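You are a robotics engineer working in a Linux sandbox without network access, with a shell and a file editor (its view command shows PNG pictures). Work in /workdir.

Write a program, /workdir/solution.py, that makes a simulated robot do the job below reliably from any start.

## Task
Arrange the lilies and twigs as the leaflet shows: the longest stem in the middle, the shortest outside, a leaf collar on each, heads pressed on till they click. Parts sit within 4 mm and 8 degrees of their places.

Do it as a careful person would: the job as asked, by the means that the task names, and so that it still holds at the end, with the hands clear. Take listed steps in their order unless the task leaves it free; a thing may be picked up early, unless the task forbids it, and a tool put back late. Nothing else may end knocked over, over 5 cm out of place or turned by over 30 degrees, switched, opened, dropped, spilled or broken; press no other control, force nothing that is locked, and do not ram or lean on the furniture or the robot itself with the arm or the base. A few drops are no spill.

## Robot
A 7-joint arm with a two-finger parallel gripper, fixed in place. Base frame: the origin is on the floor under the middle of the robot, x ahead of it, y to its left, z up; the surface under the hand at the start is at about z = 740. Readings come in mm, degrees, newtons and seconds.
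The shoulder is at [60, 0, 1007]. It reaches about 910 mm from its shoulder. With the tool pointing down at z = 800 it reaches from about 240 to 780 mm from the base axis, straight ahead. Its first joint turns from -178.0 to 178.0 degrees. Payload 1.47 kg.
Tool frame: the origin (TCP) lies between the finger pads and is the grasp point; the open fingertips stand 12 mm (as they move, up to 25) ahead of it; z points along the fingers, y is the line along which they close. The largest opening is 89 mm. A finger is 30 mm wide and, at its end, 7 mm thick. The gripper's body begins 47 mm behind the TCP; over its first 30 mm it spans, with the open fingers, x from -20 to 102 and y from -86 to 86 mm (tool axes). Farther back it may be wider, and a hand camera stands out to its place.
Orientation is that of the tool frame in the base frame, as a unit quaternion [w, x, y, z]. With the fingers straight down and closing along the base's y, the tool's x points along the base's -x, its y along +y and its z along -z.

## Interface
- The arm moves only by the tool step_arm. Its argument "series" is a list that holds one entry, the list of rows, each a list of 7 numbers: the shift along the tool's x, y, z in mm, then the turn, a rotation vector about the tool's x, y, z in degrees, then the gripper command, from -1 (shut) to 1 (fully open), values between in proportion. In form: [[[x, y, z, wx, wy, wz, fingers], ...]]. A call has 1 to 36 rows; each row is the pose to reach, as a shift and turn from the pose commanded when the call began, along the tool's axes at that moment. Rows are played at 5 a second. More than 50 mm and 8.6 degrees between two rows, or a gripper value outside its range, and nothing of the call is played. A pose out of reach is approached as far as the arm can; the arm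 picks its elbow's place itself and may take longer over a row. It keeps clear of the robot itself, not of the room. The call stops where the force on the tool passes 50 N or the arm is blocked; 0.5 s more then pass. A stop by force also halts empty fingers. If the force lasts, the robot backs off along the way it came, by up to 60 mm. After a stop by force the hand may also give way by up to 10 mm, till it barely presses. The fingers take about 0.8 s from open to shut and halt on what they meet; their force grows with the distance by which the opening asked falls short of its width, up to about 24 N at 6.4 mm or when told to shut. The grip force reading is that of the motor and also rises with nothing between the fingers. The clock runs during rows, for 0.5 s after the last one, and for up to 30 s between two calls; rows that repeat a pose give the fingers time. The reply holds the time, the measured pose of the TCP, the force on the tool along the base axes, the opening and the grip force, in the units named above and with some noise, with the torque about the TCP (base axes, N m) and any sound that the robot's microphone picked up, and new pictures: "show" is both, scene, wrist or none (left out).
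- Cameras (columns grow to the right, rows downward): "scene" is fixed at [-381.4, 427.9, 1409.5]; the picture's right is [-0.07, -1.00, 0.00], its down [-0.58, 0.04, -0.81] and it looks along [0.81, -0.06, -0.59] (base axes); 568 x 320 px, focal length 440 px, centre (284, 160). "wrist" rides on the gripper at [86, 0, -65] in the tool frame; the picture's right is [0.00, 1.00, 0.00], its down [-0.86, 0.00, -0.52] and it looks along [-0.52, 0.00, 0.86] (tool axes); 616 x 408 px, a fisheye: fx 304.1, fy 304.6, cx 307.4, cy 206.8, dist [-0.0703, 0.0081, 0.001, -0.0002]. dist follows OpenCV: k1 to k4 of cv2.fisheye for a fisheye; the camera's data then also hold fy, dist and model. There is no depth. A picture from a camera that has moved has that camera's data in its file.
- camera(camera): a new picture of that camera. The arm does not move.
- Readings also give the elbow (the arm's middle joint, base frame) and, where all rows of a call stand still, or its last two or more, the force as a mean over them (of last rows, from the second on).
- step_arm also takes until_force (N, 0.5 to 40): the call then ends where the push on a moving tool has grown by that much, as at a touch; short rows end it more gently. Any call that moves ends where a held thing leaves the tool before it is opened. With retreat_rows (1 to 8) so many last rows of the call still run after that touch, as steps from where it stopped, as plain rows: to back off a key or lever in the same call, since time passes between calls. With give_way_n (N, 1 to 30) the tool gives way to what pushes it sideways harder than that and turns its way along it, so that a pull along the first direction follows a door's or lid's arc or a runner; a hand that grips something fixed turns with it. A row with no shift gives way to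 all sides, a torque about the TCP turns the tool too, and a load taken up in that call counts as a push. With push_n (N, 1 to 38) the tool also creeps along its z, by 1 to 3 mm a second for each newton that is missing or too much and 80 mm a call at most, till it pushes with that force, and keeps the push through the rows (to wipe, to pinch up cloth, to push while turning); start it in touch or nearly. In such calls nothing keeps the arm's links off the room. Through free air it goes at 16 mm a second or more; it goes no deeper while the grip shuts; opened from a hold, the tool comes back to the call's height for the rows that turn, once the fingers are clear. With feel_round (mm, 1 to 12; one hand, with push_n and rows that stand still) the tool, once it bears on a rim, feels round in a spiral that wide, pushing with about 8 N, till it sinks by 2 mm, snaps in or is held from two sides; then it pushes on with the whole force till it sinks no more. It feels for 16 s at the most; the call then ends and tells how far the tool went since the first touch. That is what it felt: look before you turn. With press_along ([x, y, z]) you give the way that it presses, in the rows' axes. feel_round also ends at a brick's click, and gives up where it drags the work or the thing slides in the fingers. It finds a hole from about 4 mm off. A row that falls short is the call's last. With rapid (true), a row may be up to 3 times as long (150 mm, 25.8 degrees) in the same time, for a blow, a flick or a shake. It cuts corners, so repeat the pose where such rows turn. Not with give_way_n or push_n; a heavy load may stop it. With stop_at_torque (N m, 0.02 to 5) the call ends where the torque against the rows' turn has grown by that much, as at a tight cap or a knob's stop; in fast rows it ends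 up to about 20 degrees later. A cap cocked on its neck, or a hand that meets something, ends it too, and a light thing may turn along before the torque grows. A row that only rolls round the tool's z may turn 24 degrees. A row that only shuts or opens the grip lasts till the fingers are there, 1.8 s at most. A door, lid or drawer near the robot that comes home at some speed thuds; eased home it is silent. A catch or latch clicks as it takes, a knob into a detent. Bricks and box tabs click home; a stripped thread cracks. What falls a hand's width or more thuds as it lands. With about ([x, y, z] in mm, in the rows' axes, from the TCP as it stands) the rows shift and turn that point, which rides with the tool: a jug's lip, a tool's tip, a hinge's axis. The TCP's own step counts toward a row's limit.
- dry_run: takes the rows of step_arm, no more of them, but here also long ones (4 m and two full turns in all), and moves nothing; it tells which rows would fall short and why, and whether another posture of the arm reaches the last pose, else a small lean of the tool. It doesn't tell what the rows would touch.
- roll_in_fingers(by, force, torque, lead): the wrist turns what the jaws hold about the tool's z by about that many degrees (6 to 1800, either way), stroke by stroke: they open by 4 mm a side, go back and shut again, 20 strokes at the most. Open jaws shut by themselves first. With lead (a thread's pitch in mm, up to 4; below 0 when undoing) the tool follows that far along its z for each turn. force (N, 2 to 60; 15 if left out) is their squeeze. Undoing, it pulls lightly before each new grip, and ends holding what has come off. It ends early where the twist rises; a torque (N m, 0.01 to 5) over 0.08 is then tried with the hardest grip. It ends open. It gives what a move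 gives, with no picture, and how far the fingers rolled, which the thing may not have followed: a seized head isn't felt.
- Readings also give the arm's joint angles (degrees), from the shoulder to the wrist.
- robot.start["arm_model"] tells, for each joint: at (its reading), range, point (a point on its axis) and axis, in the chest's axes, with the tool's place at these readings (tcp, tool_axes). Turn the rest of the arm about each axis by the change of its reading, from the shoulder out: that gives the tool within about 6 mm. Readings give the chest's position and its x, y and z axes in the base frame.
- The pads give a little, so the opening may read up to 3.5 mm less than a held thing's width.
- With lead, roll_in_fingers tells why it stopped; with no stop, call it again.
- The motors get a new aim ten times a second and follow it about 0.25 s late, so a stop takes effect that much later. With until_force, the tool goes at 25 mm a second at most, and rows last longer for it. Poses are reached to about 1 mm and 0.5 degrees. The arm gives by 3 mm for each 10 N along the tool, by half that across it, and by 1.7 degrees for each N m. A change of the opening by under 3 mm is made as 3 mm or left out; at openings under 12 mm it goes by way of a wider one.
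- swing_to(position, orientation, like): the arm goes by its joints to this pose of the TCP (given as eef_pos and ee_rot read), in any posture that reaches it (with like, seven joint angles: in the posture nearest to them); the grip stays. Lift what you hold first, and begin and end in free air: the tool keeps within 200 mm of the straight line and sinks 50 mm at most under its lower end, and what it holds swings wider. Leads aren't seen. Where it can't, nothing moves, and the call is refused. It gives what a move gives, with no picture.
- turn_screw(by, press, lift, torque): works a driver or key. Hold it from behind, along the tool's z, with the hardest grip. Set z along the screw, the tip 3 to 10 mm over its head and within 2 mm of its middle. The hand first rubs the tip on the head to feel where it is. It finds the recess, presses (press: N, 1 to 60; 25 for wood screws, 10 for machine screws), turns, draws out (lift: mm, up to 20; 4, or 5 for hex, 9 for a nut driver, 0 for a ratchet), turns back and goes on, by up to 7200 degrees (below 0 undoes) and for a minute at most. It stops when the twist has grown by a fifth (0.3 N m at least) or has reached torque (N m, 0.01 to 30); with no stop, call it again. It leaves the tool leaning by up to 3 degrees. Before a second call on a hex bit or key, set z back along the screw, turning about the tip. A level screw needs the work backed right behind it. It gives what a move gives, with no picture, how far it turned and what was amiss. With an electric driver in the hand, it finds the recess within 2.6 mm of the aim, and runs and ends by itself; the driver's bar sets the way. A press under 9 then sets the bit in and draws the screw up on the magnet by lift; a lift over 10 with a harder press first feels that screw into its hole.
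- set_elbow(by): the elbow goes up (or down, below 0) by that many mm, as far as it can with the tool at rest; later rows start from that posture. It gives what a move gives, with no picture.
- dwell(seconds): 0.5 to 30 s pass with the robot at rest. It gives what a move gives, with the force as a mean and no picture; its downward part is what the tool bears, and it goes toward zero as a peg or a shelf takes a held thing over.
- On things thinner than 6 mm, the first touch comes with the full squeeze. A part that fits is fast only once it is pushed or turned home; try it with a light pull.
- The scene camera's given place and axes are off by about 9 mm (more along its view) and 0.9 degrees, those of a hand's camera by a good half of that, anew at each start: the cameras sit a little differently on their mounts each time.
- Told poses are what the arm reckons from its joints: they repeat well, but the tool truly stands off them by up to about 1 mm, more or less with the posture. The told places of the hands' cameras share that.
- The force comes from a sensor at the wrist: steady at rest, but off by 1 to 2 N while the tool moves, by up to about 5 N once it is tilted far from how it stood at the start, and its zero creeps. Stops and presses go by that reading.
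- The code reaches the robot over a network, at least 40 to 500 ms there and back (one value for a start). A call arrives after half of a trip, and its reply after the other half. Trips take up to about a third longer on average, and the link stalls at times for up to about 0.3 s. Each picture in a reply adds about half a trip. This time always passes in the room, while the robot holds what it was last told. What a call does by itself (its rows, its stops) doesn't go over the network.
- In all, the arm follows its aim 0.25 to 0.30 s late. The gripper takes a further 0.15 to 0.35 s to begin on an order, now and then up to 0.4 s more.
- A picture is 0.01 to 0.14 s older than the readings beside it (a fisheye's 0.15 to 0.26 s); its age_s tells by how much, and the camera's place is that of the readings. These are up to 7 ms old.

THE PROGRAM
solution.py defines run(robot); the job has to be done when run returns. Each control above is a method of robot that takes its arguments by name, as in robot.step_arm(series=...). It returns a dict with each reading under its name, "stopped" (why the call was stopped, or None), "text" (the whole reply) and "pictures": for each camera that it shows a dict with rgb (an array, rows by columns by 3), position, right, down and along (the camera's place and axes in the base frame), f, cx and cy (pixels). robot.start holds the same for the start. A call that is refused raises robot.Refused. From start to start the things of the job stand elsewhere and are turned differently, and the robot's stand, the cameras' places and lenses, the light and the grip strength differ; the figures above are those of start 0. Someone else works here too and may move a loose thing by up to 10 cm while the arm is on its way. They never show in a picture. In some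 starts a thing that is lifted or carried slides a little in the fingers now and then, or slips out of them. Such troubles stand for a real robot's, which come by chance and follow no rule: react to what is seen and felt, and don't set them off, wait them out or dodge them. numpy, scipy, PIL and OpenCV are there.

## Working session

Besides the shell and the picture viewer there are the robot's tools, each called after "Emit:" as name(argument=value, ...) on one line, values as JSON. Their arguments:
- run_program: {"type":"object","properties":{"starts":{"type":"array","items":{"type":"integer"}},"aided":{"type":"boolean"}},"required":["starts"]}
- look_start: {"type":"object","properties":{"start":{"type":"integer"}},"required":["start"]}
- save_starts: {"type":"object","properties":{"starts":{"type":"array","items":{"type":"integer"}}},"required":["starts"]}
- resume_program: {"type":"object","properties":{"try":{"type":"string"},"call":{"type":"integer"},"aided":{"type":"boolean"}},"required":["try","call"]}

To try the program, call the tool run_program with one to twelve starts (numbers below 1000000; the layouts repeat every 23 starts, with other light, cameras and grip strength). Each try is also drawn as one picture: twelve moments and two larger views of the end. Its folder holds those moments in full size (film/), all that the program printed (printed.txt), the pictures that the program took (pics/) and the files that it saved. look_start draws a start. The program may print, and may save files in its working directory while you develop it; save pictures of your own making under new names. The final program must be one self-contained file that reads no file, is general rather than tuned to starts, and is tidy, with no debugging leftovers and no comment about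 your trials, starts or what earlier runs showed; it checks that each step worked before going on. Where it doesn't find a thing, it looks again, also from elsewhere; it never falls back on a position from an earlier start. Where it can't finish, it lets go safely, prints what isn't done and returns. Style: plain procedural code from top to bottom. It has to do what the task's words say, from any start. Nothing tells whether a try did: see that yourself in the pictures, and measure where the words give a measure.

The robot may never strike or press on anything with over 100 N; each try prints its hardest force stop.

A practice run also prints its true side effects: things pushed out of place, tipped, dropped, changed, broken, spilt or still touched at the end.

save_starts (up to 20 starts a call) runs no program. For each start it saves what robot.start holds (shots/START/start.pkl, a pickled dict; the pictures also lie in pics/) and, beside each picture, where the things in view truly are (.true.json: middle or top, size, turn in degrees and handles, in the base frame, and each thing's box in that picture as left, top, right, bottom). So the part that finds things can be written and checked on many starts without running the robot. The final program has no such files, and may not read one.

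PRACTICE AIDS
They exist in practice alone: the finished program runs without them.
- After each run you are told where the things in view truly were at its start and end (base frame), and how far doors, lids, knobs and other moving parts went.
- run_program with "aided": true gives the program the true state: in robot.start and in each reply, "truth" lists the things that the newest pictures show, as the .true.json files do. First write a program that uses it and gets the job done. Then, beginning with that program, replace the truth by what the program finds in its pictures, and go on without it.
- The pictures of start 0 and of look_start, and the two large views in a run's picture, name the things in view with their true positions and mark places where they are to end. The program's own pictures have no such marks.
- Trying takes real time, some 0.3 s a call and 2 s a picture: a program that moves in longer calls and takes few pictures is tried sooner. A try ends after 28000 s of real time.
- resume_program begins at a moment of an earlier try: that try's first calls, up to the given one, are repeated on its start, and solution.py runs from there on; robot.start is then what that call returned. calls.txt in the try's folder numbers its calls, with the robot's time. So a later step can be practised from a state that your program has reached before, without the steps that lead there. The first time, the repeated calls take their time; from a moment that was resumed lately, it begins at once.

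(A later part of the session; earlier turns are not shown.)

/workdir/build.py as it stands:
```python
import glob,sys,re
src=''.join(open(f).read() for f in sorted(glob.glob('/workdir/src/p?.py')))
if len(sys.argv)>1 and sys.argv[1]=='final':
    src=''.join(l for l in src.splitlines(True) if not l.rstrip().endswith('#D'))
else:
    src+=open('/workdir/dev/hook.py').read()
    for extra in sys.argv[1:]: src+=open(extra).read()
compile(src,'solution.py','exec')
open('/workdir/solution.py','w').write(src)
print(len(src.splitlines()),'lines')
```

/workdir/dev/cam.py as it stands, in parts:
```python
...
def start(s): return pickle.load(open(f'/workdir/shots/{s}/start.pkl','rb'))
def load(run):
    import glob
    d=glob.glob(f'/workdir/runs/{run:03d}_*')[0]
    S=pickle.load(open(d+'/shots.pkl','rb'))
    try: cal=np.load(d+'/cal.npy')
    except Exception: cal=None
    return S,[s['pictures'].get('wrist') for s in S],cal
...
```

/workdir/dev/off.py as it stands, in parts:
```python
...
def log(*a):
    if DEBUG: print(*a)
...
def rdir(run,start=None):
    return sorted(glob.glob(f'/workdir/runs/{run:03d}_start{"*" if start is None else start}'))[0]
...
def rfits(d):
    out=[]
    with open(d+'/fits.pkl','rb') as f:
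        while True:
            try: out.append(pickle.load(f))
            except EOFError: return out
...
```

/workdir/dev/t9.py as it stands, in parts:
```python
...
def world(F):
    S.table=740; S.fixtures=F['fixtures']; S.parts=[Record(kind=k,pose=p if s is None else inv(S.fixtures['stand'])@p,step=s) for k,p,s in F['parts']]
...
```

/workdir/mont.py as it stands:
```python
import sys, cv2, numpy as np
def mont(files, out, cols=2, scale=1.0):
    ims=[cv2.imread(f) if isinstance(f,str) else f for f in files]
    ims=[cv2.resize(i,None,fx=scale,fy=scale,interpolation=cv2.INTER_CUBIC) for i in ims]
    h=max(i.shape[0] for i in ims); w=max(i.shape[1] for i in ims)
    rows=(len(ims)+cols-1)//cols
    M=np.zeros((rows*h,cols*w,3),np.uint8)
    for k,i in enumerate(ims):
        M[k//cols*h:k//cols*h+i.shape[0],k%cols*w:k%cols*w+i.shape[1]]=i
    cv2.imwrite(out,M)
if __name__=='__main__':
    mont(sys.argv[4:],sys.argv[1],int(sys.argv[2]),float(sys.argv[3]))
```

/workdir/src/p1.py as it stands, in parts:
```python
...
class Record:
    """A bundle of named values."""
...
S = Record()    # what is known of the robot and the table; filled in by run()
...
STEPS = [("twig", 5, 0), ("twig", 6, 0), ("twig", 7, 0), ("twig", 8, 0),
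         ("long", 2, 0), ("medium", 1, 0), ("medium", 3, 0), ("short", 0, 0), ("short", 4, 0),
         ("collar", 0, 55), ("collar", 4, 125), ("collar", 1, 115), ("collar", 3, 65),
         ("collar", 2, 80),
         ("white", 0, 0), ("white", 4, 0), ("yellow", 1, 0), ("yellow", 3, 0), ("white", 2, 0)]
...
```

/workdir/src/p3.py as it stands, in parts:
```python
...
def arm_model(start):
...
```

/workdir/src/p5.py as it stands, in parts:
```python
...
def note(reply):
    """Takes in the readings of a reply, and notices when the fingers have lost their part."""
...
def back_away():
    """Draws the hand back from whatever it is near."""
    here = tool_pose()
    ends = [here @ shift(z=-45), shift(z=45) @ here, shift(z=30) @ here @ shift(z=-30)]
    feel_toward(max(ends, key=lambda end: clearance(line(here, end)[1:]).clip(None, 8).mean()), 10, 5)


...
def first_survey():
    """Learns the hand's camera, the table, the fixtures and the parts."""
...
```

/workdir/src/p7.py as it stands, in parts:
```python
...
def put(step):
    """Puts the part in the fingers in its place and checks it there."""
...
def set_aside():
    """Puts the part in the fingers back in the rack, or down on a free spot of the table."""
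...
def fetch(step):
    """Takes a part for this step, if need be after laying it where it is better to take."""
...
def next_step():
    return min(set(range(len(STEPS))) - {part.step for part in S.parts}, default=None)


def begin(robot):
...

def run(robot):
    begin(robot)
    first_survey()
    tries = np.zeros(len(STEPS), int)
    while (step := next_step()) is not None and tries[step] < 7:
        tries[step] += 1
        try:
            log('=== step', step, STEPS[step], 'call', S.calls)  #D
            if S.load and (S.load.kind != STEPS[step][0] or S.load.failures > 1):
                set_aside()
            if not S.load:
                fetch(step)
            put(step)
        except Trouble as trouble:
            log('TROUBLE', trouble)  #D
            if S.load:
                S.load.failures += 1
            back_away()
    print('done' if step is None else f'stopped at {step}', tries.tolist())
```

View /workdir/start0/pics/000_scene.png

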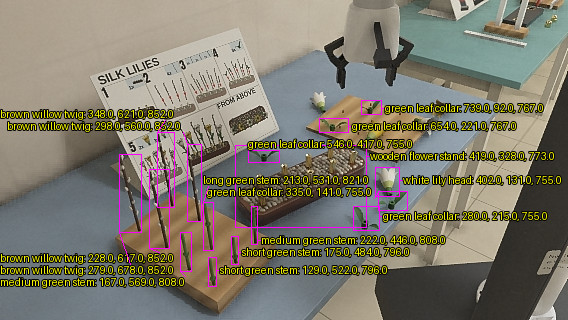

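```bash
cd /workdir && ls runs/019_start0 runs/019_start0/film && cat dev/off.py dev/sf.py dev/t6.py dev/t9.py && ./lg 19 1 9 14 | head -90
```

```text
runs/019_start0:
calls.txt
film
film.png
fits.pkl
log.txt
pics
printed.txt
replies.txt
solution.py
world.pkl

runs/019_start0/film:
00_0s.png
01_39s.png
02_70s.png
03_139s.png
04_178s.png
05_253s.png
06_316s.png
07_444s.png
08_553s.png
09_765s.png
10_903s.png
11_1009s.png
import sys,time,importlib; sys.path[:0]=['/workdir/dev','/workdir']
import glob,pickle
from cam import survey,load
from mont import mont
for f in sorted(glob.glob('/workdir/src/p?.py')): exec(compile(open(f).read(),f,'exec'))
np.set_printoptions(precision=2, suppress=True, linewidth=170)
import os; DEBUG=os.environ.get("D")
def log(*a):
    if DEBUG: print(*a)
def log_grasps(*a): pass
S.load=None; S.floor=740
def rpose(r):
    w,x,y,z=r['ee_rot']; return pose_of(r['eef_pos'],Rotation.from_quat([x,y,z,w]).as_matrix())
def setup(shots,cal=True):
    shots=[r for r in shots if 'wrist' in r['pictures']]
    pics=[r['pictures']['wrist'] for r in shots]
    S.camera=inv(rpose(shots[0]))@told_eye(pics[0]); S.cast=colour_cast(pics)
    S.mount=calibrate(pics) if cal is True else shift(*cal[:3])@turn(*cal[3:])
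    return [hand_view(p,r['finger_gap']) for p,r in zip(pics,shots)]
def vec6(T): return np.r_[T[:3,3],rotation_vector(T)]
def draw(view,items,centre=None,size=60,out=300):
    c=centre if centre is not None else point_of(items[0][1],z=SHAPES[items[0][0]].middle)
    E=inv(eye_of(view)); l=apply(E,[c]); u,v=[float(a[0]) for a in to_pixels(view.lens,l)]; h=size*304/norm(l); k=out/(2*h)
    M=np.array([[k,0,-(u-h)*k],[0,k,-(v-h)*k]])
    im=cv2.warpAffine(np.ascontiguousarray(view.lens['rgb'][...,::-1]),M,(out,out),flags=cv2.INTER_CUBIC)
    im=np.clip(im*1.25,0,255).astype(np.uint8)
    for kind,pose in items:
        a,b,col,_=outline(shape_at(kind,pose) if pose[2,3]>700 else SHAPES[kind],inv(E@pose)[:3,3]); p=apply(E@pose,(a+b)[:len(a)//2]/2)
        for x,y in zip(*to_pixels(view.lens,p)): cv2.circle(im,(int(round((x-u+h)*k*16)),int(round((y-v+h)*k*16))),16,(0,0,255),-1,cv2.LINE_AA,4)
    return im
def maps_im(view):
    m=np.nan_to_num(view.maps,nan=0); col=np.array([[120,60,20],[0,200,0],[0,55,130],[255,255,255],[0,230,255],[0,0,0],[30,70,110],[255,0,255],[0,0,0],[0,0,0]])
    im=np.clip(np.einsum('kij,kc->ijc',m,col),0,255).astype(np.uint8); im[np.isnan(view.maps[0])]=(0,0,90); return im
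import json
def rdir(run,start=None):
    return sorted(glob.glob(f'/workdir/runs/{run:03d}_start{"*" if start is None else start}'))[0]
def rpic(d,n):
    n=rnums(d)[n]
    p=json.load(open(f'{d}/pics/{n:03d}_wrist.json')); p['rgb']=cv2.imread(f'{d}/pics/{n:03d}_wrist.png')[...,::-1].copy(); return p
def rnums(d): return sorted(int(os.path.basename(f).split('_')[0]) for f in glob.glob(d+'/pics/*_wrist.json'))
def rfits(d):
    out=[]
    with open(d+'/fits.pkl','rb') as f:
        while True:
            try: out.append(pickle.load(f))
            except EOFError: return out
def rviews(d,F,tool=False):
    S.cast,S.mount,S.camera=F['cast'],F['mount'],F['camera']
    V=[hand_view(rpic(d,n),g) for n,g in F['views']]
    return [Record(**{**vars(v),'told':S.camera}) for v in V] if tool else V
# sf.py run start call:tag ... -> v/sf.png
exec(open('/workdir/dev/off.py').read())
d=rdir(int(sys.argv[1]),sys.argv[2]); FS=rfits(d); ims=[]
for a in sys.argv[3:]:
    c,tag,*rest=a.split(':'); F=[f for f in FS if f['call']==int(c) and f['tag'].startswith(tag)][0]
    V=rviews(d,F,tag=='load'); size=float(rest[0]) if rest else 60
    kind=F['kind']
    for v in V[-int(rest[1]) if len(rest)>1 else -3:]:
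        if kind=='socket': ims.append(draw(v,[('stand',F['fixtures']['stand'])],point_of(F['after'],z=27),size,400))
        else: ims.append(draw(v,[(kind,F['after'])],None,size,400))
while len(ims)%3 and len(ims)>3: ims.append(ims[0]*0)
cv2.imwrite('/workdir/v/sf.png',np.vstack([np.hstack(ims[i:i+3]) for i in range(0,len(ims),3)]))
exec(open('/workdir/dev/off.py').read())
from cam import start
def fake(s):
    st=start(s); S.arm=arm_model(st); S.reading=st; S.gap=88.8; S.table=740; S.camera=inv(rpose(st))@told_eye(st['pictures']['wrist'])
    S.fixtures,S.parts,S.outline=pickle.load(open(f'/workdir/dev/world{s}.pkl','rb')); S.sockets=list(SOCKETS)
    for p in S.parts: p.tried=[]
if __name__=='__main__':
  for s in map(int,sys.argv[1:]):
    fake(s); out=[]; t=time.time()
    for step,(kind,sock,_) in enumerate(STEPS):
        c=sorted([p for p in S.parts if p.kind==kind and p.step is None],key=lambda p:norm(middle_of(p)[:2]))
        pl=places_for(step); suits=(lambda g:g.width>40 and -80<g.style[1]<-20) if kind in HEADS else (lambda g:g.width<20)
        for p in c:
            g=plan_grasp(p,pl,suits)
            if g: break
        if g:
            pp=plan_put(p,g,g.in_hand,pl); tag='%s%+d:%.0f+%.0f'%(kind[0],g.style[1],g.cost,pp.cost)
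            if kind=='collar' and pp.entry<50: tag+='(e%.0f)'%pp.entry
        else:
            p=c[0]; g=plan_grasp(p,resting_places(p)) if kind not in RODS else None
            tag='%s:%s r%.0f'%(kind[0],'RELOC%+d w%.0f'%(g.style[1],g.width) if g else 'NONE!',norm(middle_of(p)[:2]))
        out.append(tag); p.pose=inv(S.fixtures['stand'])@nominal_pose(step); p.step=step
    print(s,' '.join(out),'t%.0f'%(time.time()-t),flush=True)
exec(open('/workdir/dev/off.py').read())
def err(F,kind,pose):
    c={'twig':106.5,'collar':15.3,'white':31.5,'yellow':31.5,'stand':33}.get(kind) or STEM_LENGTH[kind]/2
    p=point_of(pose,z=c); t=min([t for t in F['truth'] if kind in t['name']],key=lambda t:norm(p-t['centre']))
    return '%s t%.0f/%s'%(np.round(p-t['centre'],1),np.degrees(np.arccos(min(1,pose[2,2]))),t['tilt'])
def world(F):
    S.table=740; S.fixtures=F['fixtures']; S.parts=[Record(kind=k,pose=p if s is None else inv(S.fixtures['stand'])@p,step=s) for k,p,s in F['parts']]
if __name__=='__main__':
  d=rdir(int(sys.argv[1]),sys.argv[2])
  for F in rfits(d):
    if not F['tag'].startswith(sys.argv[3]): continue
    V=rviews(d,F); k=F['kind']; world(F)
    if F['tag']=='part' and k in RODS:
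        pose,sc=refit(k,F['before'],V,3 if len(V)==2 else 1); print(F['call'],k,err(F,k,F['after']),'->',err(F,k,pose),'%.2f'%sc)
    if F['tag']=='stand':
        V=without(V,[p for p in S.parts if p.step is not None])
        pose=fit(SHAPES['stand'],F['before'],V,(1.5,1.5,0,0,0,.5),trust=.002); print(F['call'],err(F,k,F['after']),'->',err(F,k,pose),'%.1f'%bearing(pose[:3,0]),np.array(match(SHAPES['stand'],pose,V)))
=== step 9 ('collar', 0, 55) call 244
plan collar [293.2 -450. 772.9] n 0 None
plan collar [432.9 -407.1 765.2] n 44 (([1.3, 0. , 0. , 24.4, 0. ]), (14.0), '9+48', ([-46.4, 23.2, -0.1, 106.7, -2.5, 50.2, -9.6]))
plan collar [283.4 -424.9 762. ] n 0 None
plan collar [219.9 -324.3 750.6] n 55 (([1.3, 0. , 0. , 24.4, 1. ]), (14.0), '40+40', ([-63.8, -8.7, -0.1, 150.9, 0.6, 36.5, 83. ]))
plan collar [414.5 -476.5 766.5] n 42 (([1.3, 0. , 0. , 24.4, 0. ]), (14.0), '10+48', ([-53.4, 27.4, -0. , 100.8, 0. , 48.5, -82.8]))
 fit part collar #247 p91 d [-0.4 1.2 -2. -1.7 -0.2 0.5] score 0.85 ERR [-0.7 0.3 -0.5] tilt 1/0 yaw 145/145.0
plan collar [432.3 -408.7 763.2] n 47 (([1.3, 0. , 0. , 24.4, 0. ]), (14.0), '12+43', ([-47.5, 23.9, -0. , 105.7, -0.4, 51. , -12.2]))
 fit part collar #250 p92 d [0. -0. -0.2 -0.4 0. 0.2] score 0.86 ERR [-0.8 0.2 -0.7] tilt 1/0 yaw 145/145.0
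plan collar [432.2 -408.7 763. ] n 47 (([1.3, 0. , 0. , 24.4, 0. ]), (14.0), '11+43', ([-47.7, 23.9, -0. , 105.6, 0.1, 51.1, -13. ]))
gap 13.9 14.0 [0.2 0.1 -0. 0.3 -0.3 0. ]
 fit load collar #255 p93 d [-0.1 0. -0. 1.4 -0.5 0.4] score 0.55 0.56 ERR [-0.1 0.2 -1. ] tilt 2/0 yaw 146/145.0
 fit load collar #261 p95 d [-0.2 0. 0.1 0.2 0.5 -0.1] score 0.68 0.68 ERR [0.4 -0.3 -1.1] tilt 10/8 yaw -33/-33.0
 fit stand stand #261 p95 d [-3.9 -0.8 0. 0. 0. -0. ] score 0.20 0.22 
 fit rod0 short #261 p95 d [-0.2 -0.3 0. -2.4 1.8 0. ] score 0.72 0.99 ERR [-0.5 1. 0.3] tilt 13/12 yaw 30/-48.0
 fit load collar #263 p96 d [-0.2 0.2 -0. -0.1 -1.1 0.7] score 0.69 0.69 ERR [0.9 -0.4 -1.4] tilt 12/11 yaw -32/-33.0
 fit stand stand #263 p96 d [-1.2 -0.4 0. 0. 0. 0.1] score 0.21 0.21 
 fit rod0 short #263 p96 d [-0. -0.7 -0. 0.3 -0. 0. ] score 0.70 0.90 ERR [-0.8 1.3 0.5] tilt 13/12 yaw 31/-48.0
engage (0, 0) True height -1.7 of 52.0 [0.4, -2.2, 2.5]
 fit stand stand #269 p98 d [-0.6 0.3 0. 0. 0. 0.2] score 0.21 0.21 
 fit rod0 short #269 p98 d [-0.6 0.5 -0. -0.9 -0.6 0. ] score 0.55 0.08 ERR [-2.5 2.4 0.3] tilt 13/13 yaw 31/-54.0
 fit placed collar #269 p98 d [1.9 0.6 -1.2 -0.5 1.2 -2.1] score 0.71 0.79 -2.37 -1.23 ERR [0.3 0.5 -0.7] tilt 13/13 yaw -34/-34.0
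=== step 10 ('collar', 4, 125) call 269
plan collar [293.2 -450. 772.9] n 0 None
plan collar [283.4 -424.9 762. ] n 0 None
plan collar [219.9 -324.3 750.6] n 55 (([1.3, 0. , 0. , 24.4, 1. ]), (14.0), '40+23', ([-63.8, -8.7, -0.1, 150.9, 0.6, 36.5, 83. ]))
plan collar [414.5 -476.5 766.5] n 46 (([1.3, 0. , 0. , 24.4, 0. ]), (14.0), '10+30', ([-53.4, 27.4, -0. , 100.8, 0. , 48.5, -82.8]))
 fit part collar #275 p100 d [-2.4 -2.3 -4.9 3.2 1.2 -1.3] score 0.84 ERR [-0.7 -0.3 -2. ] tilt 1/0 yaw 28/28.0
plan collar [414.2 -480.4 761.7] n 37 (([1.3, 0. , 0. , 24.4, 1. ]), (14.0), '19+22', ([-53.2, 31.3, -0.1, 94.2, -0.9, 54.6, -80.9]))
 fit part collar #278 p101 d [0.2 0.1 0.2 -0.3 -0.1 -0.1] score 0.83 ERR [-0.7 -0.1 -1.8] tilt 1/0 yaw 28/28.0
plan collar [414.3 -480.1 761.9] n 39 (([1.3, 0. , 0. , 24.4, 1. ]), (14.0), '15+22', ([-53.2, 30.9, -0.1, 94.9, -0.8, 53.9, -80.8]))
gap 13.9 14.0 [0.1 0.3 -0. 0.4 0.3 0.1]
 fit load collar #283 p102 d [-0.8 0. 0.5 0.7 0.1 -0. ] score 0.57 0.55 ERR [-0.9 -0.7 -1.5] tilt 1/0 yaw 28/28.0
 fit load collar #287 p104 d [0.1 0.2 -0.1 1.6 0.3 0.4] score 0.76 0.76 ERR [0.1 0.8 -1.7] tilt 15/16 yaw -145/-145.0
 fit stand stand #287 p104 d [4.1 0.8 0. 0. 0. 0. ] score 0.17 0.19 
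 fit rod4 short #287 p104 d [0.5 1.7 0.1 4.2 -0.8 -0. ] score 0.71 0.96 ERR [-0.2 0.1 0.3] tilt 13/12 yaw -119/162.0
 fit load collar #289 p105 d [-0. 0. 0.1 -0.1 -0. -0.3] score 0.70 0.70 ERR [0.4 0.7 -1.7] tilt 13/14 yaw -145/-145.0
 fit stand stand #289 p105 d [0.9 -0.5 0. 0. 0. -0.1] score 0.18 0.18 
 fit rod4 short #289 p105 d [-0.6 0.1 -0. 0.1 -0.3 -0. ] score 0.70 0.87 ERR [-0.5 -0.1 0.5] tilt 13/12 yaw -120/162.0
engage (0, 0) False height 49.8 of 52.0 [0.1, -0.1, 1.1]
engage (2, 0) False height 49.7 of 52.0 [0.1, -0.3, 1.3]
engage (-2, 0) True height -1.7 of 52.0 [-0.1, -0.1, -0.1]
 fit stand stand #301 p107 d [0.6 -0.4 0. 0. 0. -0.1] score 0.18 0.18 
 fit rod4 short #301 p107 d [-0.3 1.3 -0. 0.8 0.2 -0. ] score 0.78 0.08 ERR [-0.5 -0.8 0.4] tilt 13/12 yaw -120/162.0
 fit placed collar #301 p107 d [-0.1 -0.8 0.2 -0.9 -1.1 0.4] score 0.70 0.81 0.52 0.22 ERR [-1. -0.1 0.8] tilt 13/12 yaw -144/-144.0
=== step 11 ('collar', 1, 115) call 301
plan collar [293.2 -450. 772.9] n 0 None
plan collar [283.4 -424.9 762. ] n 0 None
plan collar [219.9 -324.3 750.6] n 55 (([1.3, 0. , 0. , 24.4, 1. ]), (14.0), '40+47', ([-63.8, -8.7, -0.1, 150.9, 0.6, 36.5, 83. ]))
gone collar [293.2 -450. 772.9]
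 fit part collar #305 p109 d [-0.7 0.5 0.3 1.2 -0.9 -0. ] score 0.82 ERR [0. 0.4 -0.8] tilt 1/0 yaw 33/-147.0
plan collar [219.1 -324.5 750.9] n 57 (([1.3, 0. , 0. , 24.4, 0. ]), (14.0), '39+48', ([-64.3, -7.6, -0.3, 149.5, 1.8, 38.2, 81.4]))
 fit part collar #308 p110 d [-0.1 0. -0.2 0.1 0.2 -0. ] score 0.82 ERR [-0.1 0.4 -1. ] tilt 1/0 yaw 33/-147.0
plan collar [219. -324.6 750.7] n 57 (([1.3, 0. , 0. , 24.4, 0. ]), (14.0), '38+48', ([-64.4, -7.6, -0.1, 149.4, 1.5, 38.2, 81.8]))
gap 13.9 14.0 [-0. -0. -0.3 0. -0.1 0.1]
 fit load collar #313 p111 d [-0.1 -0.6 -0.1 0.8 0.2 0.2] score 0.72 0.72 ERR [0. 0.8 -1.4] tilt 2/0 yaw 33/-147.0
 fit load collar #317 p113 d [0.1 -0.1 -0.2 -0.1 -0.5 -0.1] score 0.66 0.66 ERR [0.3 0.2 -1.9] tilt 6/6 yaw 26/-154.0
 fit stand stand #317 p113 d [-2.6 0.6 0. 0. 0. 0.2] score 0.20 0.20 
 fit rod1 medium #317 p113 d [-0. 2.3 -0. 1.1 -0.7 -0. ] score 0.76 0.98 ERR [-0.3 0.2 0.1] tilt 7/7 yaw -88/-169.0
 fit load collar #319 p114 d [-0.2 0.1 -0. -0.1 -0.1 0.2] score 0.64 0.64 ERR [0.5 1.2 -1.6] tilt 7/6 yaw 27/-154.0
 fit stand stand #319 p114 d [-0.5 -0.1 0. 0. 0. -0. ] score 0.20 0.20 
 fit rod1 medium #319 p114 d [0.4 0.1 0. 0.1 0.1 -0. ] score 0.76 0.90 ERR [-0.3 0.3 0.2] tilt 7/7 yaw -88/-169.0
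engage (0, 0) True height -1.6 of 52.0 [0.4, 0.0, 0.1]
 fit stand stand #325 p116 d [-0. -0.2 0. 0. 0. -0. ] score 0.20 0.20 
 fit rod1 medium #325 p116 d [0.5 0.4 0. 0.5 -0.5 -0. ] score 0.69 0.14 ERR [-0.5 0.3 0.2] tilt 7/7 yaw -88/-169.0
 fit placed collar #325 p116 d [1.5 -0.3 -1.2 -0.2 0.3 0.6] score 0.74 0.78 0.39 -1.23 ERR [0.2 0.8 -1.5] tilt 8/7 yaw 27/-154.0
=== step 12 ('collar', 3, 65) call 325
plan collar [283.4 -424.9 762. ] n 36 (([1.3, 0. , 0. , 24.4, 1. ]), (14.0), '17+54', ([-59.1, 11.1, 0.2, 124.3, -9.2, 45. , 8.1]))
 fit part collar #329 p118 d [0.4 -0.2 2.1 -6.3 -0.6 -3.6] score 0.85 ERR [0.5 -0. 0.4] tilt 0/0 yaw 116/116.0
plan collar [282.5 -425. 764.1] n 60 (([1.3, 0. , 0. , 24.4, 0. ]), (14.0), '22+56', ([-62.3, 11.3, 0. , 124. , -0.2, 44.9, 1.9]))
 fit part collar #332 p119 d [0. 0. -0.2 -0.2 -0. 0.1] score 0.86 ERR [0.4 -0. 0.3] tilt 0/0 yaw 116/116.0
plan collar [282.4 -425. 764. ] n 60 (([1.3, 0. , 0. , 24.4, 0. ]), (14.0), '16+56', ([-62.4, 11.3, -0. , 124. , 0.1, 44.9, 1.5]))
gap 13.9 14.0 [0.3 0.6 -0. 0. -0.1 -0.2]
 fit load collar #337 p120 d [-0.6 -0.5 0.1 0.6 0.2 0.2] score 0.51 0.51 ERR [-0.4 -0.7 -0.6] tilt 1/0 yaw 116/116.0
 fit load collar #342 p122 d [0.3 0.1 -0.4 -0.2 -0.2 -0.5] score 0.72 0.72 ERR [-0.3 0.5 -0.2] tilt 6/7 yaw -24/-24.0
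 fit stand stand #342 p122 d [0.6 0.4 0. 0. 0. -0.1] score 0.20 0.20 
 fit rod3 medium #342 p122 d [1.3 1.6 0. 1.2 -0.3 -0. ] score 0.75 0.89 ERR [-0.5 0.7 0.3] tilt 5/5 yaw -119/160.0
TROUBLE there is no free way to the next place
=== step 12 ('collar', 3, 65) call 343
TROUBLE there is no free way to the next place
=== step 12 ('collar', 3, 65) call 344
TROUBLE there is no free way to the next place
=== step 12 ('collar', 3, 65) call 345
TROUBLE there is no free way to the next place
=== step 12 ('collar', 3, 65) call 346
TROUBLE there is no free way to the next place
=== step 12 ('collar', 3, 65) call 347
TROUBLE there is no free way to the next place
=== step 12 ('collar', 3, 65) call 348
 fit load collar #351 p123 d [-0.5 0.1 0.5 0.5 0.6 0. ] score 0.55 0.55 ERR [0.7 0.1 0.1] tilt 1/1 yaw -127/-127.0
```

View /workdir/runs/019_start1/film.png

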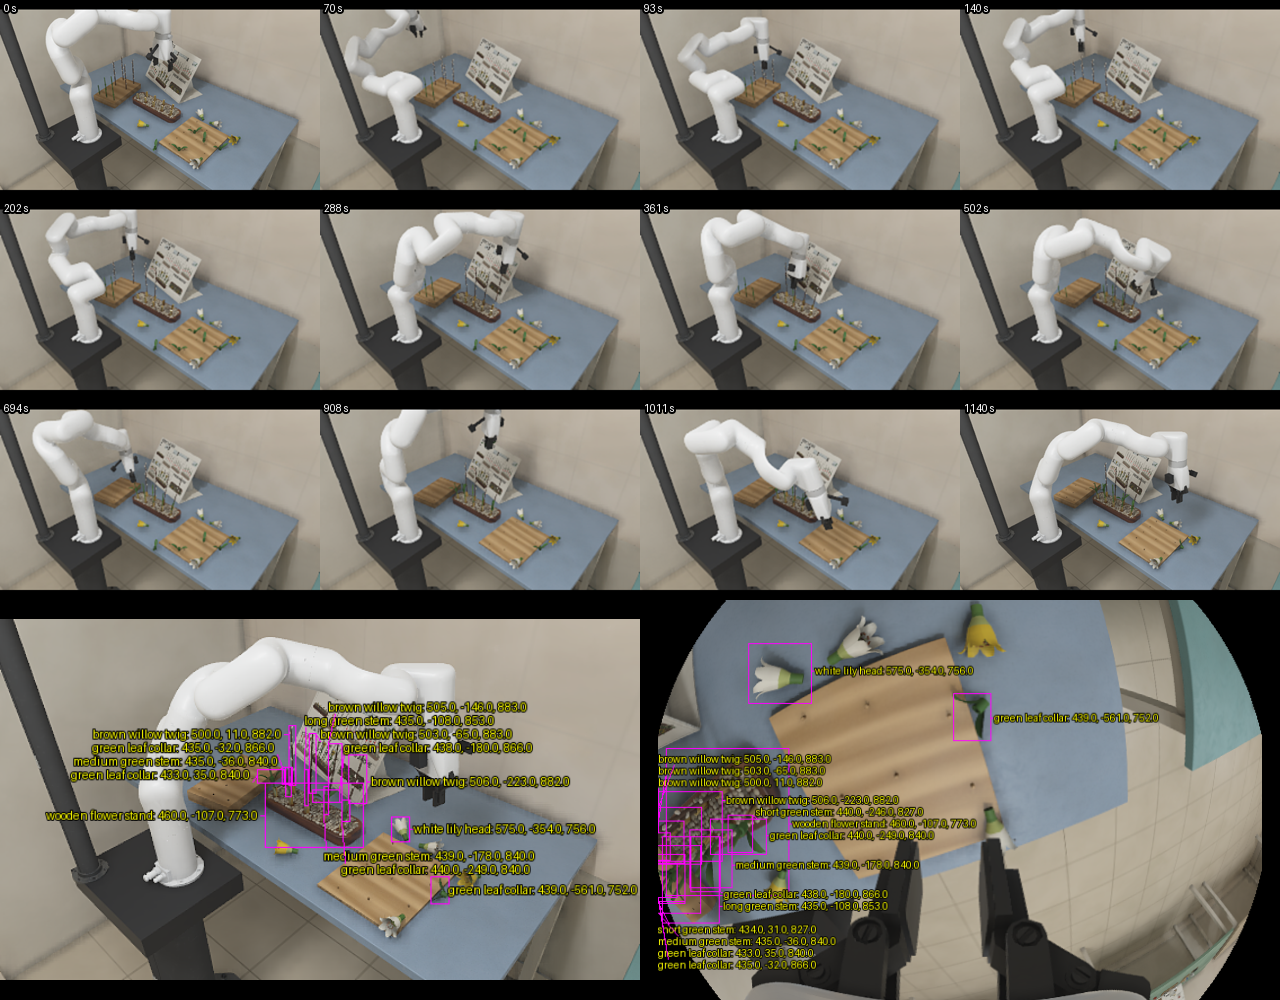

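```bash
cd /workdir && ./lg 19 1 12 14 | tail -60 | cut -c1-150; cat runs/019_start1/calls.txt | sed -n 335,350p | cut -c1-200
```

```text
 fit part collar #361 p126 d [-0.1 -0.1 -0.2 -0. 0.4 0. ] score 0.82 ERR [0.1 -0.7 -1.1] tilt 1/0 yaw -127/-127.0
plan collar [300.1 400.3 750.6] n 47 (([1.3, 0. , 0. , 24.4, 0. ]), (14.0), '12+49', ([59.1, 10.9, 0. , 126.7, -0.2, 43.1, 6. ]))
gap 13.9 14.0 [0. 0.5 0.1 -0.1 0.1 -0.2]
 fit load collar #366 p127 d [-1. -0.1 0.6 1.2 0.5 -0.1] score 0.58 0.58 ERR [-0.1 -0.2 -0.8] tilt 1/0 yaw -127/-127.0
 fit load collar #371 p129 d [0.3 0.2 -0.1 0.6 -0.4 0.2] score 0.78 0.78 ERR [0.6 0.3 -1.4] tilt 5/7 yaw -24/-24.0
 fit stand stand #371 p129 d [0.2 -0. 0. 0. 0. 0.1] score 0.21 0.21 
 fit rod3 medium #371 p129 d [-0.6 0. 0. 0.2 0.3 -0. ] score 0.76 0.94 ERR [-0.6 0.8 0.3] tilt 5/5 yaw -119/160.0
 fit load collar #373 p130 d [-0.1 0.1 -0. -0.1 -0.4 0.7] score 0.69 0.68 ERR [1.2 -0.2 -1.6] tilt 6/7 yaw -23/-24.0
 fit stand stand #373 p130 d [-0. 0. 0. 0. 0. 0.] score 0.21 0.21 
 fit rod3 medium #373 p130 d [0.1 0. 0. 0. -0.1 0. ] score 0.75 0.88 ERR [-0.5 0.8 0.3] tilt 5/5 yaw -119/160.0
engage (0, 0) True height -0.9 of 52.0 [0.1, -0.4, 2.2]
 fit stand stand #379 p132 d [0. -0.2 0. 0. 0. -0. ] score 0.18 0.18 
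 fit rod3 medium #379 p132 d [-0.3 -0.9 0. -0.9 0.6 0. ] score 0.67 0.01 ERR [-0.8 0.5 0.3] tilt 6/6 yaw -119/160.0
 fit placed collar #379 p132 d [-0.1 0.5 -0. -1.2 -0.5 -0.6] score 0.79 0.87 -0.44 -0.02 ERR [0.2 0.5 -0. ] tilt 5/6 yaw -24/-24.0
=== step 13 ('collar', 2, 80) call 379
 found collar True [454.2 -580. 748. ] 0.49 [-0. 0. 1.]
 found collar True [430.2 -565. 748. ] 0.81 [-0. 0. 1.]
plan collar [430.4 -565.5 752.9] n 5 (([4.8, -15. , 1.5, 24.4, 3. ]), (14.0), '83+18', ([-73.7, 56. , 4.1, 58.9, 30.6, 74.1, 133. ]))
 fit part collar #387 p136 d [0.2 -0.5 -0.8 0.4 -0.5 -0.3] score 0.79 ERR [0.7 1.1 0.4] tilt 1/0 yaw 148/149.0
plan collar [430.6 -565. 752.1] n 5 (([4.8, -15. , 1.5, 24.4, 3. ]), (14.0), '84+18', ([-73.4, 55.7, 4.1, 59.2, 30.1, 73.9, 133.7]))
 fit part collar #390 p137 d [0.2 0.1 -0. -0.1 -0.2 0.1] score 0.79 ERR [0.4 1.1 0.3] tilt 1/0 yaw 148/149.0
plan collar [430.4 -564.9 752. ] n 5 (([4.8, -15. , 1.5, 24.4, 3. ]), (14.0), '84+18', ([-73.4, 56.2, 4. , 58.3, 30. , 74.5, 134. ]))
gap 4.4 14.0 [-2.7 -0. -5.3 0.4 -0.5 -0. ]
TROUBLE the fingers did not close on the leaf collar as planned
=== step 13 ('collar', 2, 80) call 395
plan collar [430.4 -564.9 752. ] n 5 (([4.8, -30. , 8. , 24.4, 3. ]), (14.0), '102+18', ([-78.5, 43.6, 7.9, 85.3, 45.1, 54.4, 118.3]))
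 fit part collar #398 p139 d [-2. -4.3 15.4 3.4 12. 7.4] score 0.42 ERR [-2. -6.9 11.3] tilt 13/86 yaw 156/-171.0
plan collar [432.5 -560.4 767.1] n 38 (([4.8, -15. , 1.5, 24.4, 0. ]), (14.0), '35+17', ([-53.5, 48.3, -0.6, 64.6, -5.7, 67.7, -27. ]))
 fit part collar #403 p141 d [-0.2 -3.1 -6.3 -2.4 9.2 11.5] score 0.43 ERR [-2. -5.1 4.4] tilt 21/86 yaw 169/-171.0
plan collar [433.1 -558.6 760.3] n 12 (([4.8, -15. , 1.5, 24.4, 1. ]), (14.0), '43+19', ([-55.9, 38.4, -0.1, 84.3, -0.7, 49.9, -43. ]))
 fit part collar #406 p142 d [-0.9 -0.6 -0.4 -1.6 4. -2.4] score 0.45 ERR [-1.9 -4.9 3.9] tilt 24/86 yaw 167/-171.0
plan collar [433.3 -558.4 759.9] n 11 (([4.8, -15. , 1.5, 24.4, 1. ]), (14.0), '33+18', ([-58.4, 37.1, 0.8, 87.1, 4.7, 47.2, -46.5]))
TROUBLE the fingers met something on their way to the leaf collar
=== step 13 ('collar', 2, 80) call 409
plan collar [433.3 -558.4 759.9] n 11 (([4.8, -30. , 8. , 24.4, 0. ]), (14.0), '42+21', ([-53.3, 50.6, -0.6, 61.1, -6.1, 71. , -37. ]))
 fit part collar #412 p144 d [2. 3.3 -0.1 7. -2.9 4.5] score 0.45 ERR [-4.4 -5. 3.2] tilt 24/85 yaw 171/-169.0
plan collar [431.7 -559.8 759.2] n 3 (([4.8, -15. , 1.5, 24.4, 0. ]), (14.0), '66+19', ([-59.6, 46. , 0.8, 70.2, 6.2, 62.6, -54.1]))
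 fit part collar #415 p145 d [0.2 -0. -0.1 -0.4 0.2 0.2] score 0.41 ERR [-4.5 -5.1 3. ] tilt 24/85 yaw 172/-169.0
plan collar [431.5 -559.9 759. ] n 3 (([4.8, -15. , 1.5, 24.4, 1. ]), (14.0), '93+19', ([-59.8, 46.2, 0.8, 69.7, 6.4, 63. , -54.7]))
gap 0.0 14.0 [0.7 1. -3.2 -0. 0.2 0. ]
TROUBLE the fingers did not close on the leaf collar as planned
=== step 13 ('collar', 2, 80) call 420
plan collar [431.5 -559.9 759. ] n 3 (([4.8, 15. , -1.5, 24.4, 1. ]), (14.0), '54+49', ([-59.8, 46.2, 0.8, 69.7, 6.4, 63. , 125.3]))
 fit part collar #424 p147 d [-5. 6.1 0.2 -1.2 9.7 -6.3] score 0.42 ERR [-7.6 -4.4 12.1] tilt 32/69 yaw 167/-166.0
plan collar [432.9 -566.3 761.3] n 18 (([4.8, -30. , 8. , 24.4, 0. ]), (14.0), '57+22', ([-54.3, 40.9, -0.8, 79.7, -5.3, 53.9, -34.3]))
 fit part collar #428 p149 d [-2.3 2.6 -10. 43.3 9.6 19.4] score 0.61 ERR [-0.3 -1. -1.8] tilt 67/69 yaw -169/-166.0
plan collar [439.9 -564.8 748.9] n 0 None
TROUBLE the leaf collar cannot be taken as it lies
=== step 13 ('collar', 2, 80) call 429
plan collar [439.9 -564.8 748.9] n 0 None
plan collar [439.9 -564.8 748.9] n 0 None
TROUBLE no leaf collar can be taken
=== step 13 ('collar', 2, 80) call 430
plan collar [439.9 -564.8 748.9] n 0 None
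plan collar [439.9 -564.8 748.9] n 0 None
TROUBLE no leaf collar can be taken
=== step 13 ('collar', 2, 80) call 431
plan collar [439.9 -564.8 748.9] n 0 None
plan collar [439.9 -564.8 748.9] n 0 None
TROUBLE no leaf collar can be taken
335 868.2 s step_arm
336 871.1 s step_arm
337 872.5 s step_arm
338 877.3 s step_arm
339 880.7 s step_arm
340 881.8 s step_arm
341 883.3 s step_arm
342 884.8 s step_arm
343 889.5 s step_arm
344 893.6 s step_arm
345 898.5 s step_arm
346 903.6 s step_arm
347 908.3 s step_arm
348 912.5 s step_arm
349 919.0 s step_arm
350 924.3 s step_arm
```

```bash
cd /workdir && cat dev/cam.py | head -40; python - <<'E'
import re
s=open('src/p7.py').read()
i=s.index('def run(robot):')
s=s[:i]+'''def work():
    tries = np.zeros(len(STEPS), int)
    while (step := next_step()) is not None and tries[step] < 7:
        tries[step] += 1
        try:
            log_step(step)  #D
            if S.load and (S.load.kind != STEPS[step][0] or S.load.failures > 1):
                set_aside()
            if not S.load:
                fetch(step)
            put(step)
        except Trouble as trouble:
            log('TROUBLE', trouble)  #D
            if S.load:
                S.load.failures += 1
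            back_away()
    print('done' if step is None else f'stopped at {step}', tries.tolist())


def run(robot):
    begin(robot)
    first_survey()
    work()
'''
open('src/p7.py','w').write(s)
h=open('dev/hook.py').read()
h+='''
def _plain(x):
    if isinstance(x,Record): return ('Record',{k:_plain(v) for k,v in vars(x).items()})
    if isinstance(x,list): return [_plain(v) for v in x]
    return x
def _rich(x):
    if isinstance(x,tuple) and len(x)==2 and isinstance(x[0],str) and x[0]=='Record': return Record(**{k:_rich(v) for k,v in x[1].items()})
    if isinstance(x,list): return [_rich(v) for v in x]
    return x
def log_step(step):
    log('=== step', step, STEPS[step], 'call', S.calls, 't %.0f real %.0f'%(S.reading['t'],_tm.time()-S.t0))
    st={k:_plain(v) for k,v in vars(S).items() if k not in ('robot','reading','truth','t0')}
    st['reading']={k:v for k,v in S.reading.items() if k in ('ee_rot','eef_pos','joint angles','finger_gap','t','stopped','force')}
    with open('states.pkl','ab') as f: _pk.dump(st,f)
'''
open('dev/hook.py','w').write(h)
E
cat > dev/rs.py <<'E'
# rs.py run start call [python code to patch the state] -> dev/_resume.py
import sys,pickle,base64,glob
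d=sorted(glob.glob(f'/workdir/runs/{int(sys.argv[1]):03d}_start{sys.argv[2]}'))[0]; call=int(sys.argv[3])
out=[]
with open(d+'/states.pkl','rb') as f:
    while True:
        try: out.append(pickle.load(f))
        except EOFError: break
st=[s for s in out if s['calls']==call][0]
open('/workdir/dev/_resume.py','w').write('''
def run(robot):
    import base64
    st=_pk.loads(base64.b64decode(%r))
    for k,v in st.items(): setattr(S,k,_rich(v))
    for k,v in DEFAULTS.items():
        if not hasattr(S,k): setattr(S,k,v)
    S.robot=robot; S.calls-=1; S.pics=-1; note(robot.start)
    %s
    work()
'''%(base64.b64encode(pickle.dumps(st)),sys.argv[4] if len(sys.argv)>4 else ''))
E
echo "DEFAULTS={}" >> dev/hook.py
cat > dev/mk19.py <<'E'
exec(open('/workdir/dev/off.py').read())
from cam import start
d=rdir(19,1); F=[f for f in rfits(d) if f['call']==379][-1]
fx,parts,outl,cast,mount,camera=pickle.load(open(d+'/world.pkl','rb'))
arm=arm_model(start(1))
P=[('Record',dict(kind=k,pose=p if s is None else inv(F['fixtures']['stand'])@p,step=s,failures=0,tried=[],score=1)) for k,p,s in F['parts']]
print([(k,s) for k,p,s in F['parts']])
st=dict(calls=379,pics=0,load=None,clicked=False,order=25,gap=25,arm=('Record',vars(arm)),camera=camera,mount=mount,cast=cast,outline=outl,table=740,floor=740,fixtures=F['fixtures'],parts=P,last_seen=[],holes=np.zeros((0,4,4)))
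pickle.dump(st,open(d+'/states.pkl','wb'))
E
OMP_NUM_THREADS=1 python dev/mk19.py && python dev/rs.py 19 1 379 "global next_step; next_step=lambda: min(set(range(14,18))-{p.step for p in S.parts},default=None)" && python build.py dev/_resume.py
```

```text
import numpy as np, cv2, pickle, json
from scipy.spatial.transform import Rotation as Rot
np.set_printoptions(precision=2, suppress=True, linewidth=170)
def camR(pic):
    M=np.column_stack([pic['right'],pic['down'],pic['along']]); u,_,v=np.linalg.svd(M); return u@v
def proj_c(pic,X):
    X=np.asarray(X,float)
    if 'dist' not in pic: return np.stack([pic['f']*X[...,0]/X[...,2]+pic['cx'],pic['f']*X[...,1]/X[...,2]+pic['cy']],-1)
    r=np.hypot(X[...,0],X[...,1])+1e-12; t=np.arctan2(r,X[...,2]); k=pic['dist']; t2=t*t
    d=t*(1+t2*(k[0]+t2*(k[1]+t2*(k[2]+t2*k[3]))))/r
    return np.stack([pic['f']*X[...,0]*d+pic['cx'],pic['fy']*X[...,1]*d+pic['cy']],-1)
def ray_c(pic,uv):
    uv=np.asarray(uv,float)
    x=(uv[...,0]-pic['cx'])/pic['f']; y=(uv[...,1]-pic['cy'])/pic.get('fy',pic['f'])
    if 'dist' not in pic:
        v=np.stack([x,y,np.ones_like(x)],-1); return v/np.linalg.norm(v,axis=-1,keepdims=True)
    d=np.hypot(x,y)+1e-12; t=d.copy(); k=pic['dist']
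    for _ in range(12):
        t2=t*t; t=d/(1+t2*(k[0]+t2*(k[1]+t2*(k[2]+t2*k[3]))))
    return np.stack([x/d*np.sin(t),y/d*np.sin(t),np.cos(t)],-1)
def campose(pic,cal=None):
    R=camR(pic); p=np.array(pic['position'],float)
    if cal is not None: p=p+R@cal[:3]; R=R@Rot.from_rotvec(cal[3:6],degrees=True).as_matrix()
    return p,R
def proj(pic,X,cal=None):
    p,R=campose(pic,cal); return proj_c(pic,(np.asarray(X,float)-p)@R)
def ortho(pic,o,ex,ey,w,h,s=2,cal=None):
    a,b=np.meshgrid((np.arange(int(w*s))+.5)/s-w/2,(np.arange(int(h*s))+.5)/s-h/2)
    X=np.asarray(o,float)+a[...,None]*np.asarray(ex,float)+b[...,None]*np.asarray(ey,float)
    uv=proj(pic,X,cal).astype(np.float32)
    return cv2.remap(np.ascontiguousarray(pic['rgb'][...,::-1]),uv[...,0],uv[...,1],cv2.INTER_CUBIC)
def truth(s):
    T={}
    for c in ['scene','wrist']:
        for x in json.load(open(f'/workdir/shots/{s}/pics/000_{c}.true.json'))['things']: T[(x['name'],tuple(x['centre']))]=x
    return list(T.values())
def start(s): return pickle.load(open(f'/workdir/shots/{s}/start.pkl','rb'))
def load(run):
    import glob
    d=glob.glob(f'/workdir/runs/{run:03d}_*')[0]
[('yellow', None), ('white', None), ('white', None), ('white', None), ('yellow', None), ('twig', 0), ('twig', 1), ('twig', 2), ('twig', 3), ('long', 4), ('medium', 5), ('medium', 6), ('short', 7), ('short', 8), ('collar', 9), ('collar', 10), ('collar', 11), ('collar', 12)]
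1989 lines
```

Emit:
resume_program(try="019_start1", call=379, aided=true)

```text
start 1: the program ran to its end; ended at 1375 s after 149 calls; force stops 0; side effects: none; picture: runs/020_start1/film.png
truly, at the start (base frame, mm): wooden flower stand middle [460.0, -107.0, 773.0], turned -89.0 degrees; short green stem middle [300.0, 230.0, 796.0], turned -80.0 degrees; green leaf collar middle [430.0, -566.0, 755.0], turned 149.0 degrees; medium green stem middle [359.0, 240.0, 808.0], turned -80.0 degrees; green leaf collar middle [282.0, -425.0, 767.0], turned 116.0 degrees; long green stem middle [369.0, 181.0, 821.0], turned -80.0 degrees; green leaf collar middle [433.0, -409.0, 767.0], turned 145.0 degrees; medium green stem middle [320.0, 112.0, 808.0], turned -80.0 degrees; green leaf collar middle [415.0, -480.0, 767.0], turned 28.0 degrees; short green stem middle [310.0, 171.0, 796.0], turned -80.0 degrees; green leaf collar middle [219.0, -325.0, 755.0], turned -147.0 degrees; brown willow twig middle [437.0, 237.0, 852.0], turned -80.0 degrees; brown willow twig middle [452.0, 148.0, 852.0], turned -80.0 degrees; brown willow twig middle [515.0, 250.0, 852.0], turned -80.0 degrees; brown willow twig middle [530.0, 162.0, 852.0], turned -80.0 degrees; white lily head middle [575.0, -354.0, 756.0], turned -60.0 degrees
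truly, at the end (base frame, mm): wooden flower stand middle [460.0, -107.0, 773.0], turned -89.0 degrees; green leaf collar middle [430.0, -566.0, 755.0], turned 149.0 degrees; medium green stem middle [435.0, -36.0, 840.0], turned -168.0 degrees; green leaf collar middle [438.0, -181.0, 866.0], turned -24.0 degrees; long green stem middle [435.0, -108.0, 853.0], turned -108.0 degrees; green leaf collar middle [434.0, 35.0, 840.0], turned -33.0 degrees; medium green stem middle [439.0, -178.0, 840.0], turned 160.0 degrees; green leaf collar middle [441.0, -250.0, 840.0], turned -142.0 degrees; short green stem middle [441.0, -246.0, 827.0], turned 166.0 degrees; green leaf collar middle [434.0, -32.0, 866.0], turned -155.0 degrees; brown willow twig middle [507.0, -223.0, 882.0], turned -78.0 degrees; brown willow twig middle [500.0, 11.0, 882.0], turned -87.0 degrees; brown willow twig middle [503.0, -65.0, 883.0], turned -37.0 degrees; brown willow twig middle [506.0, -145.0, 883.0], turned -55.0 degrees; white lily head middle [599.0, -302.0, 756.0], turned -60.0 degrees; yellow lily head middle [434.0, -25.0, 921.0], turned 30.0 degrees
stopped at 17 [0, 0, 0, 0, 0, 0, 0, 0, 0, 0, 0, 0, 0, 0, 1, 3, 1, 7, 0]
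```

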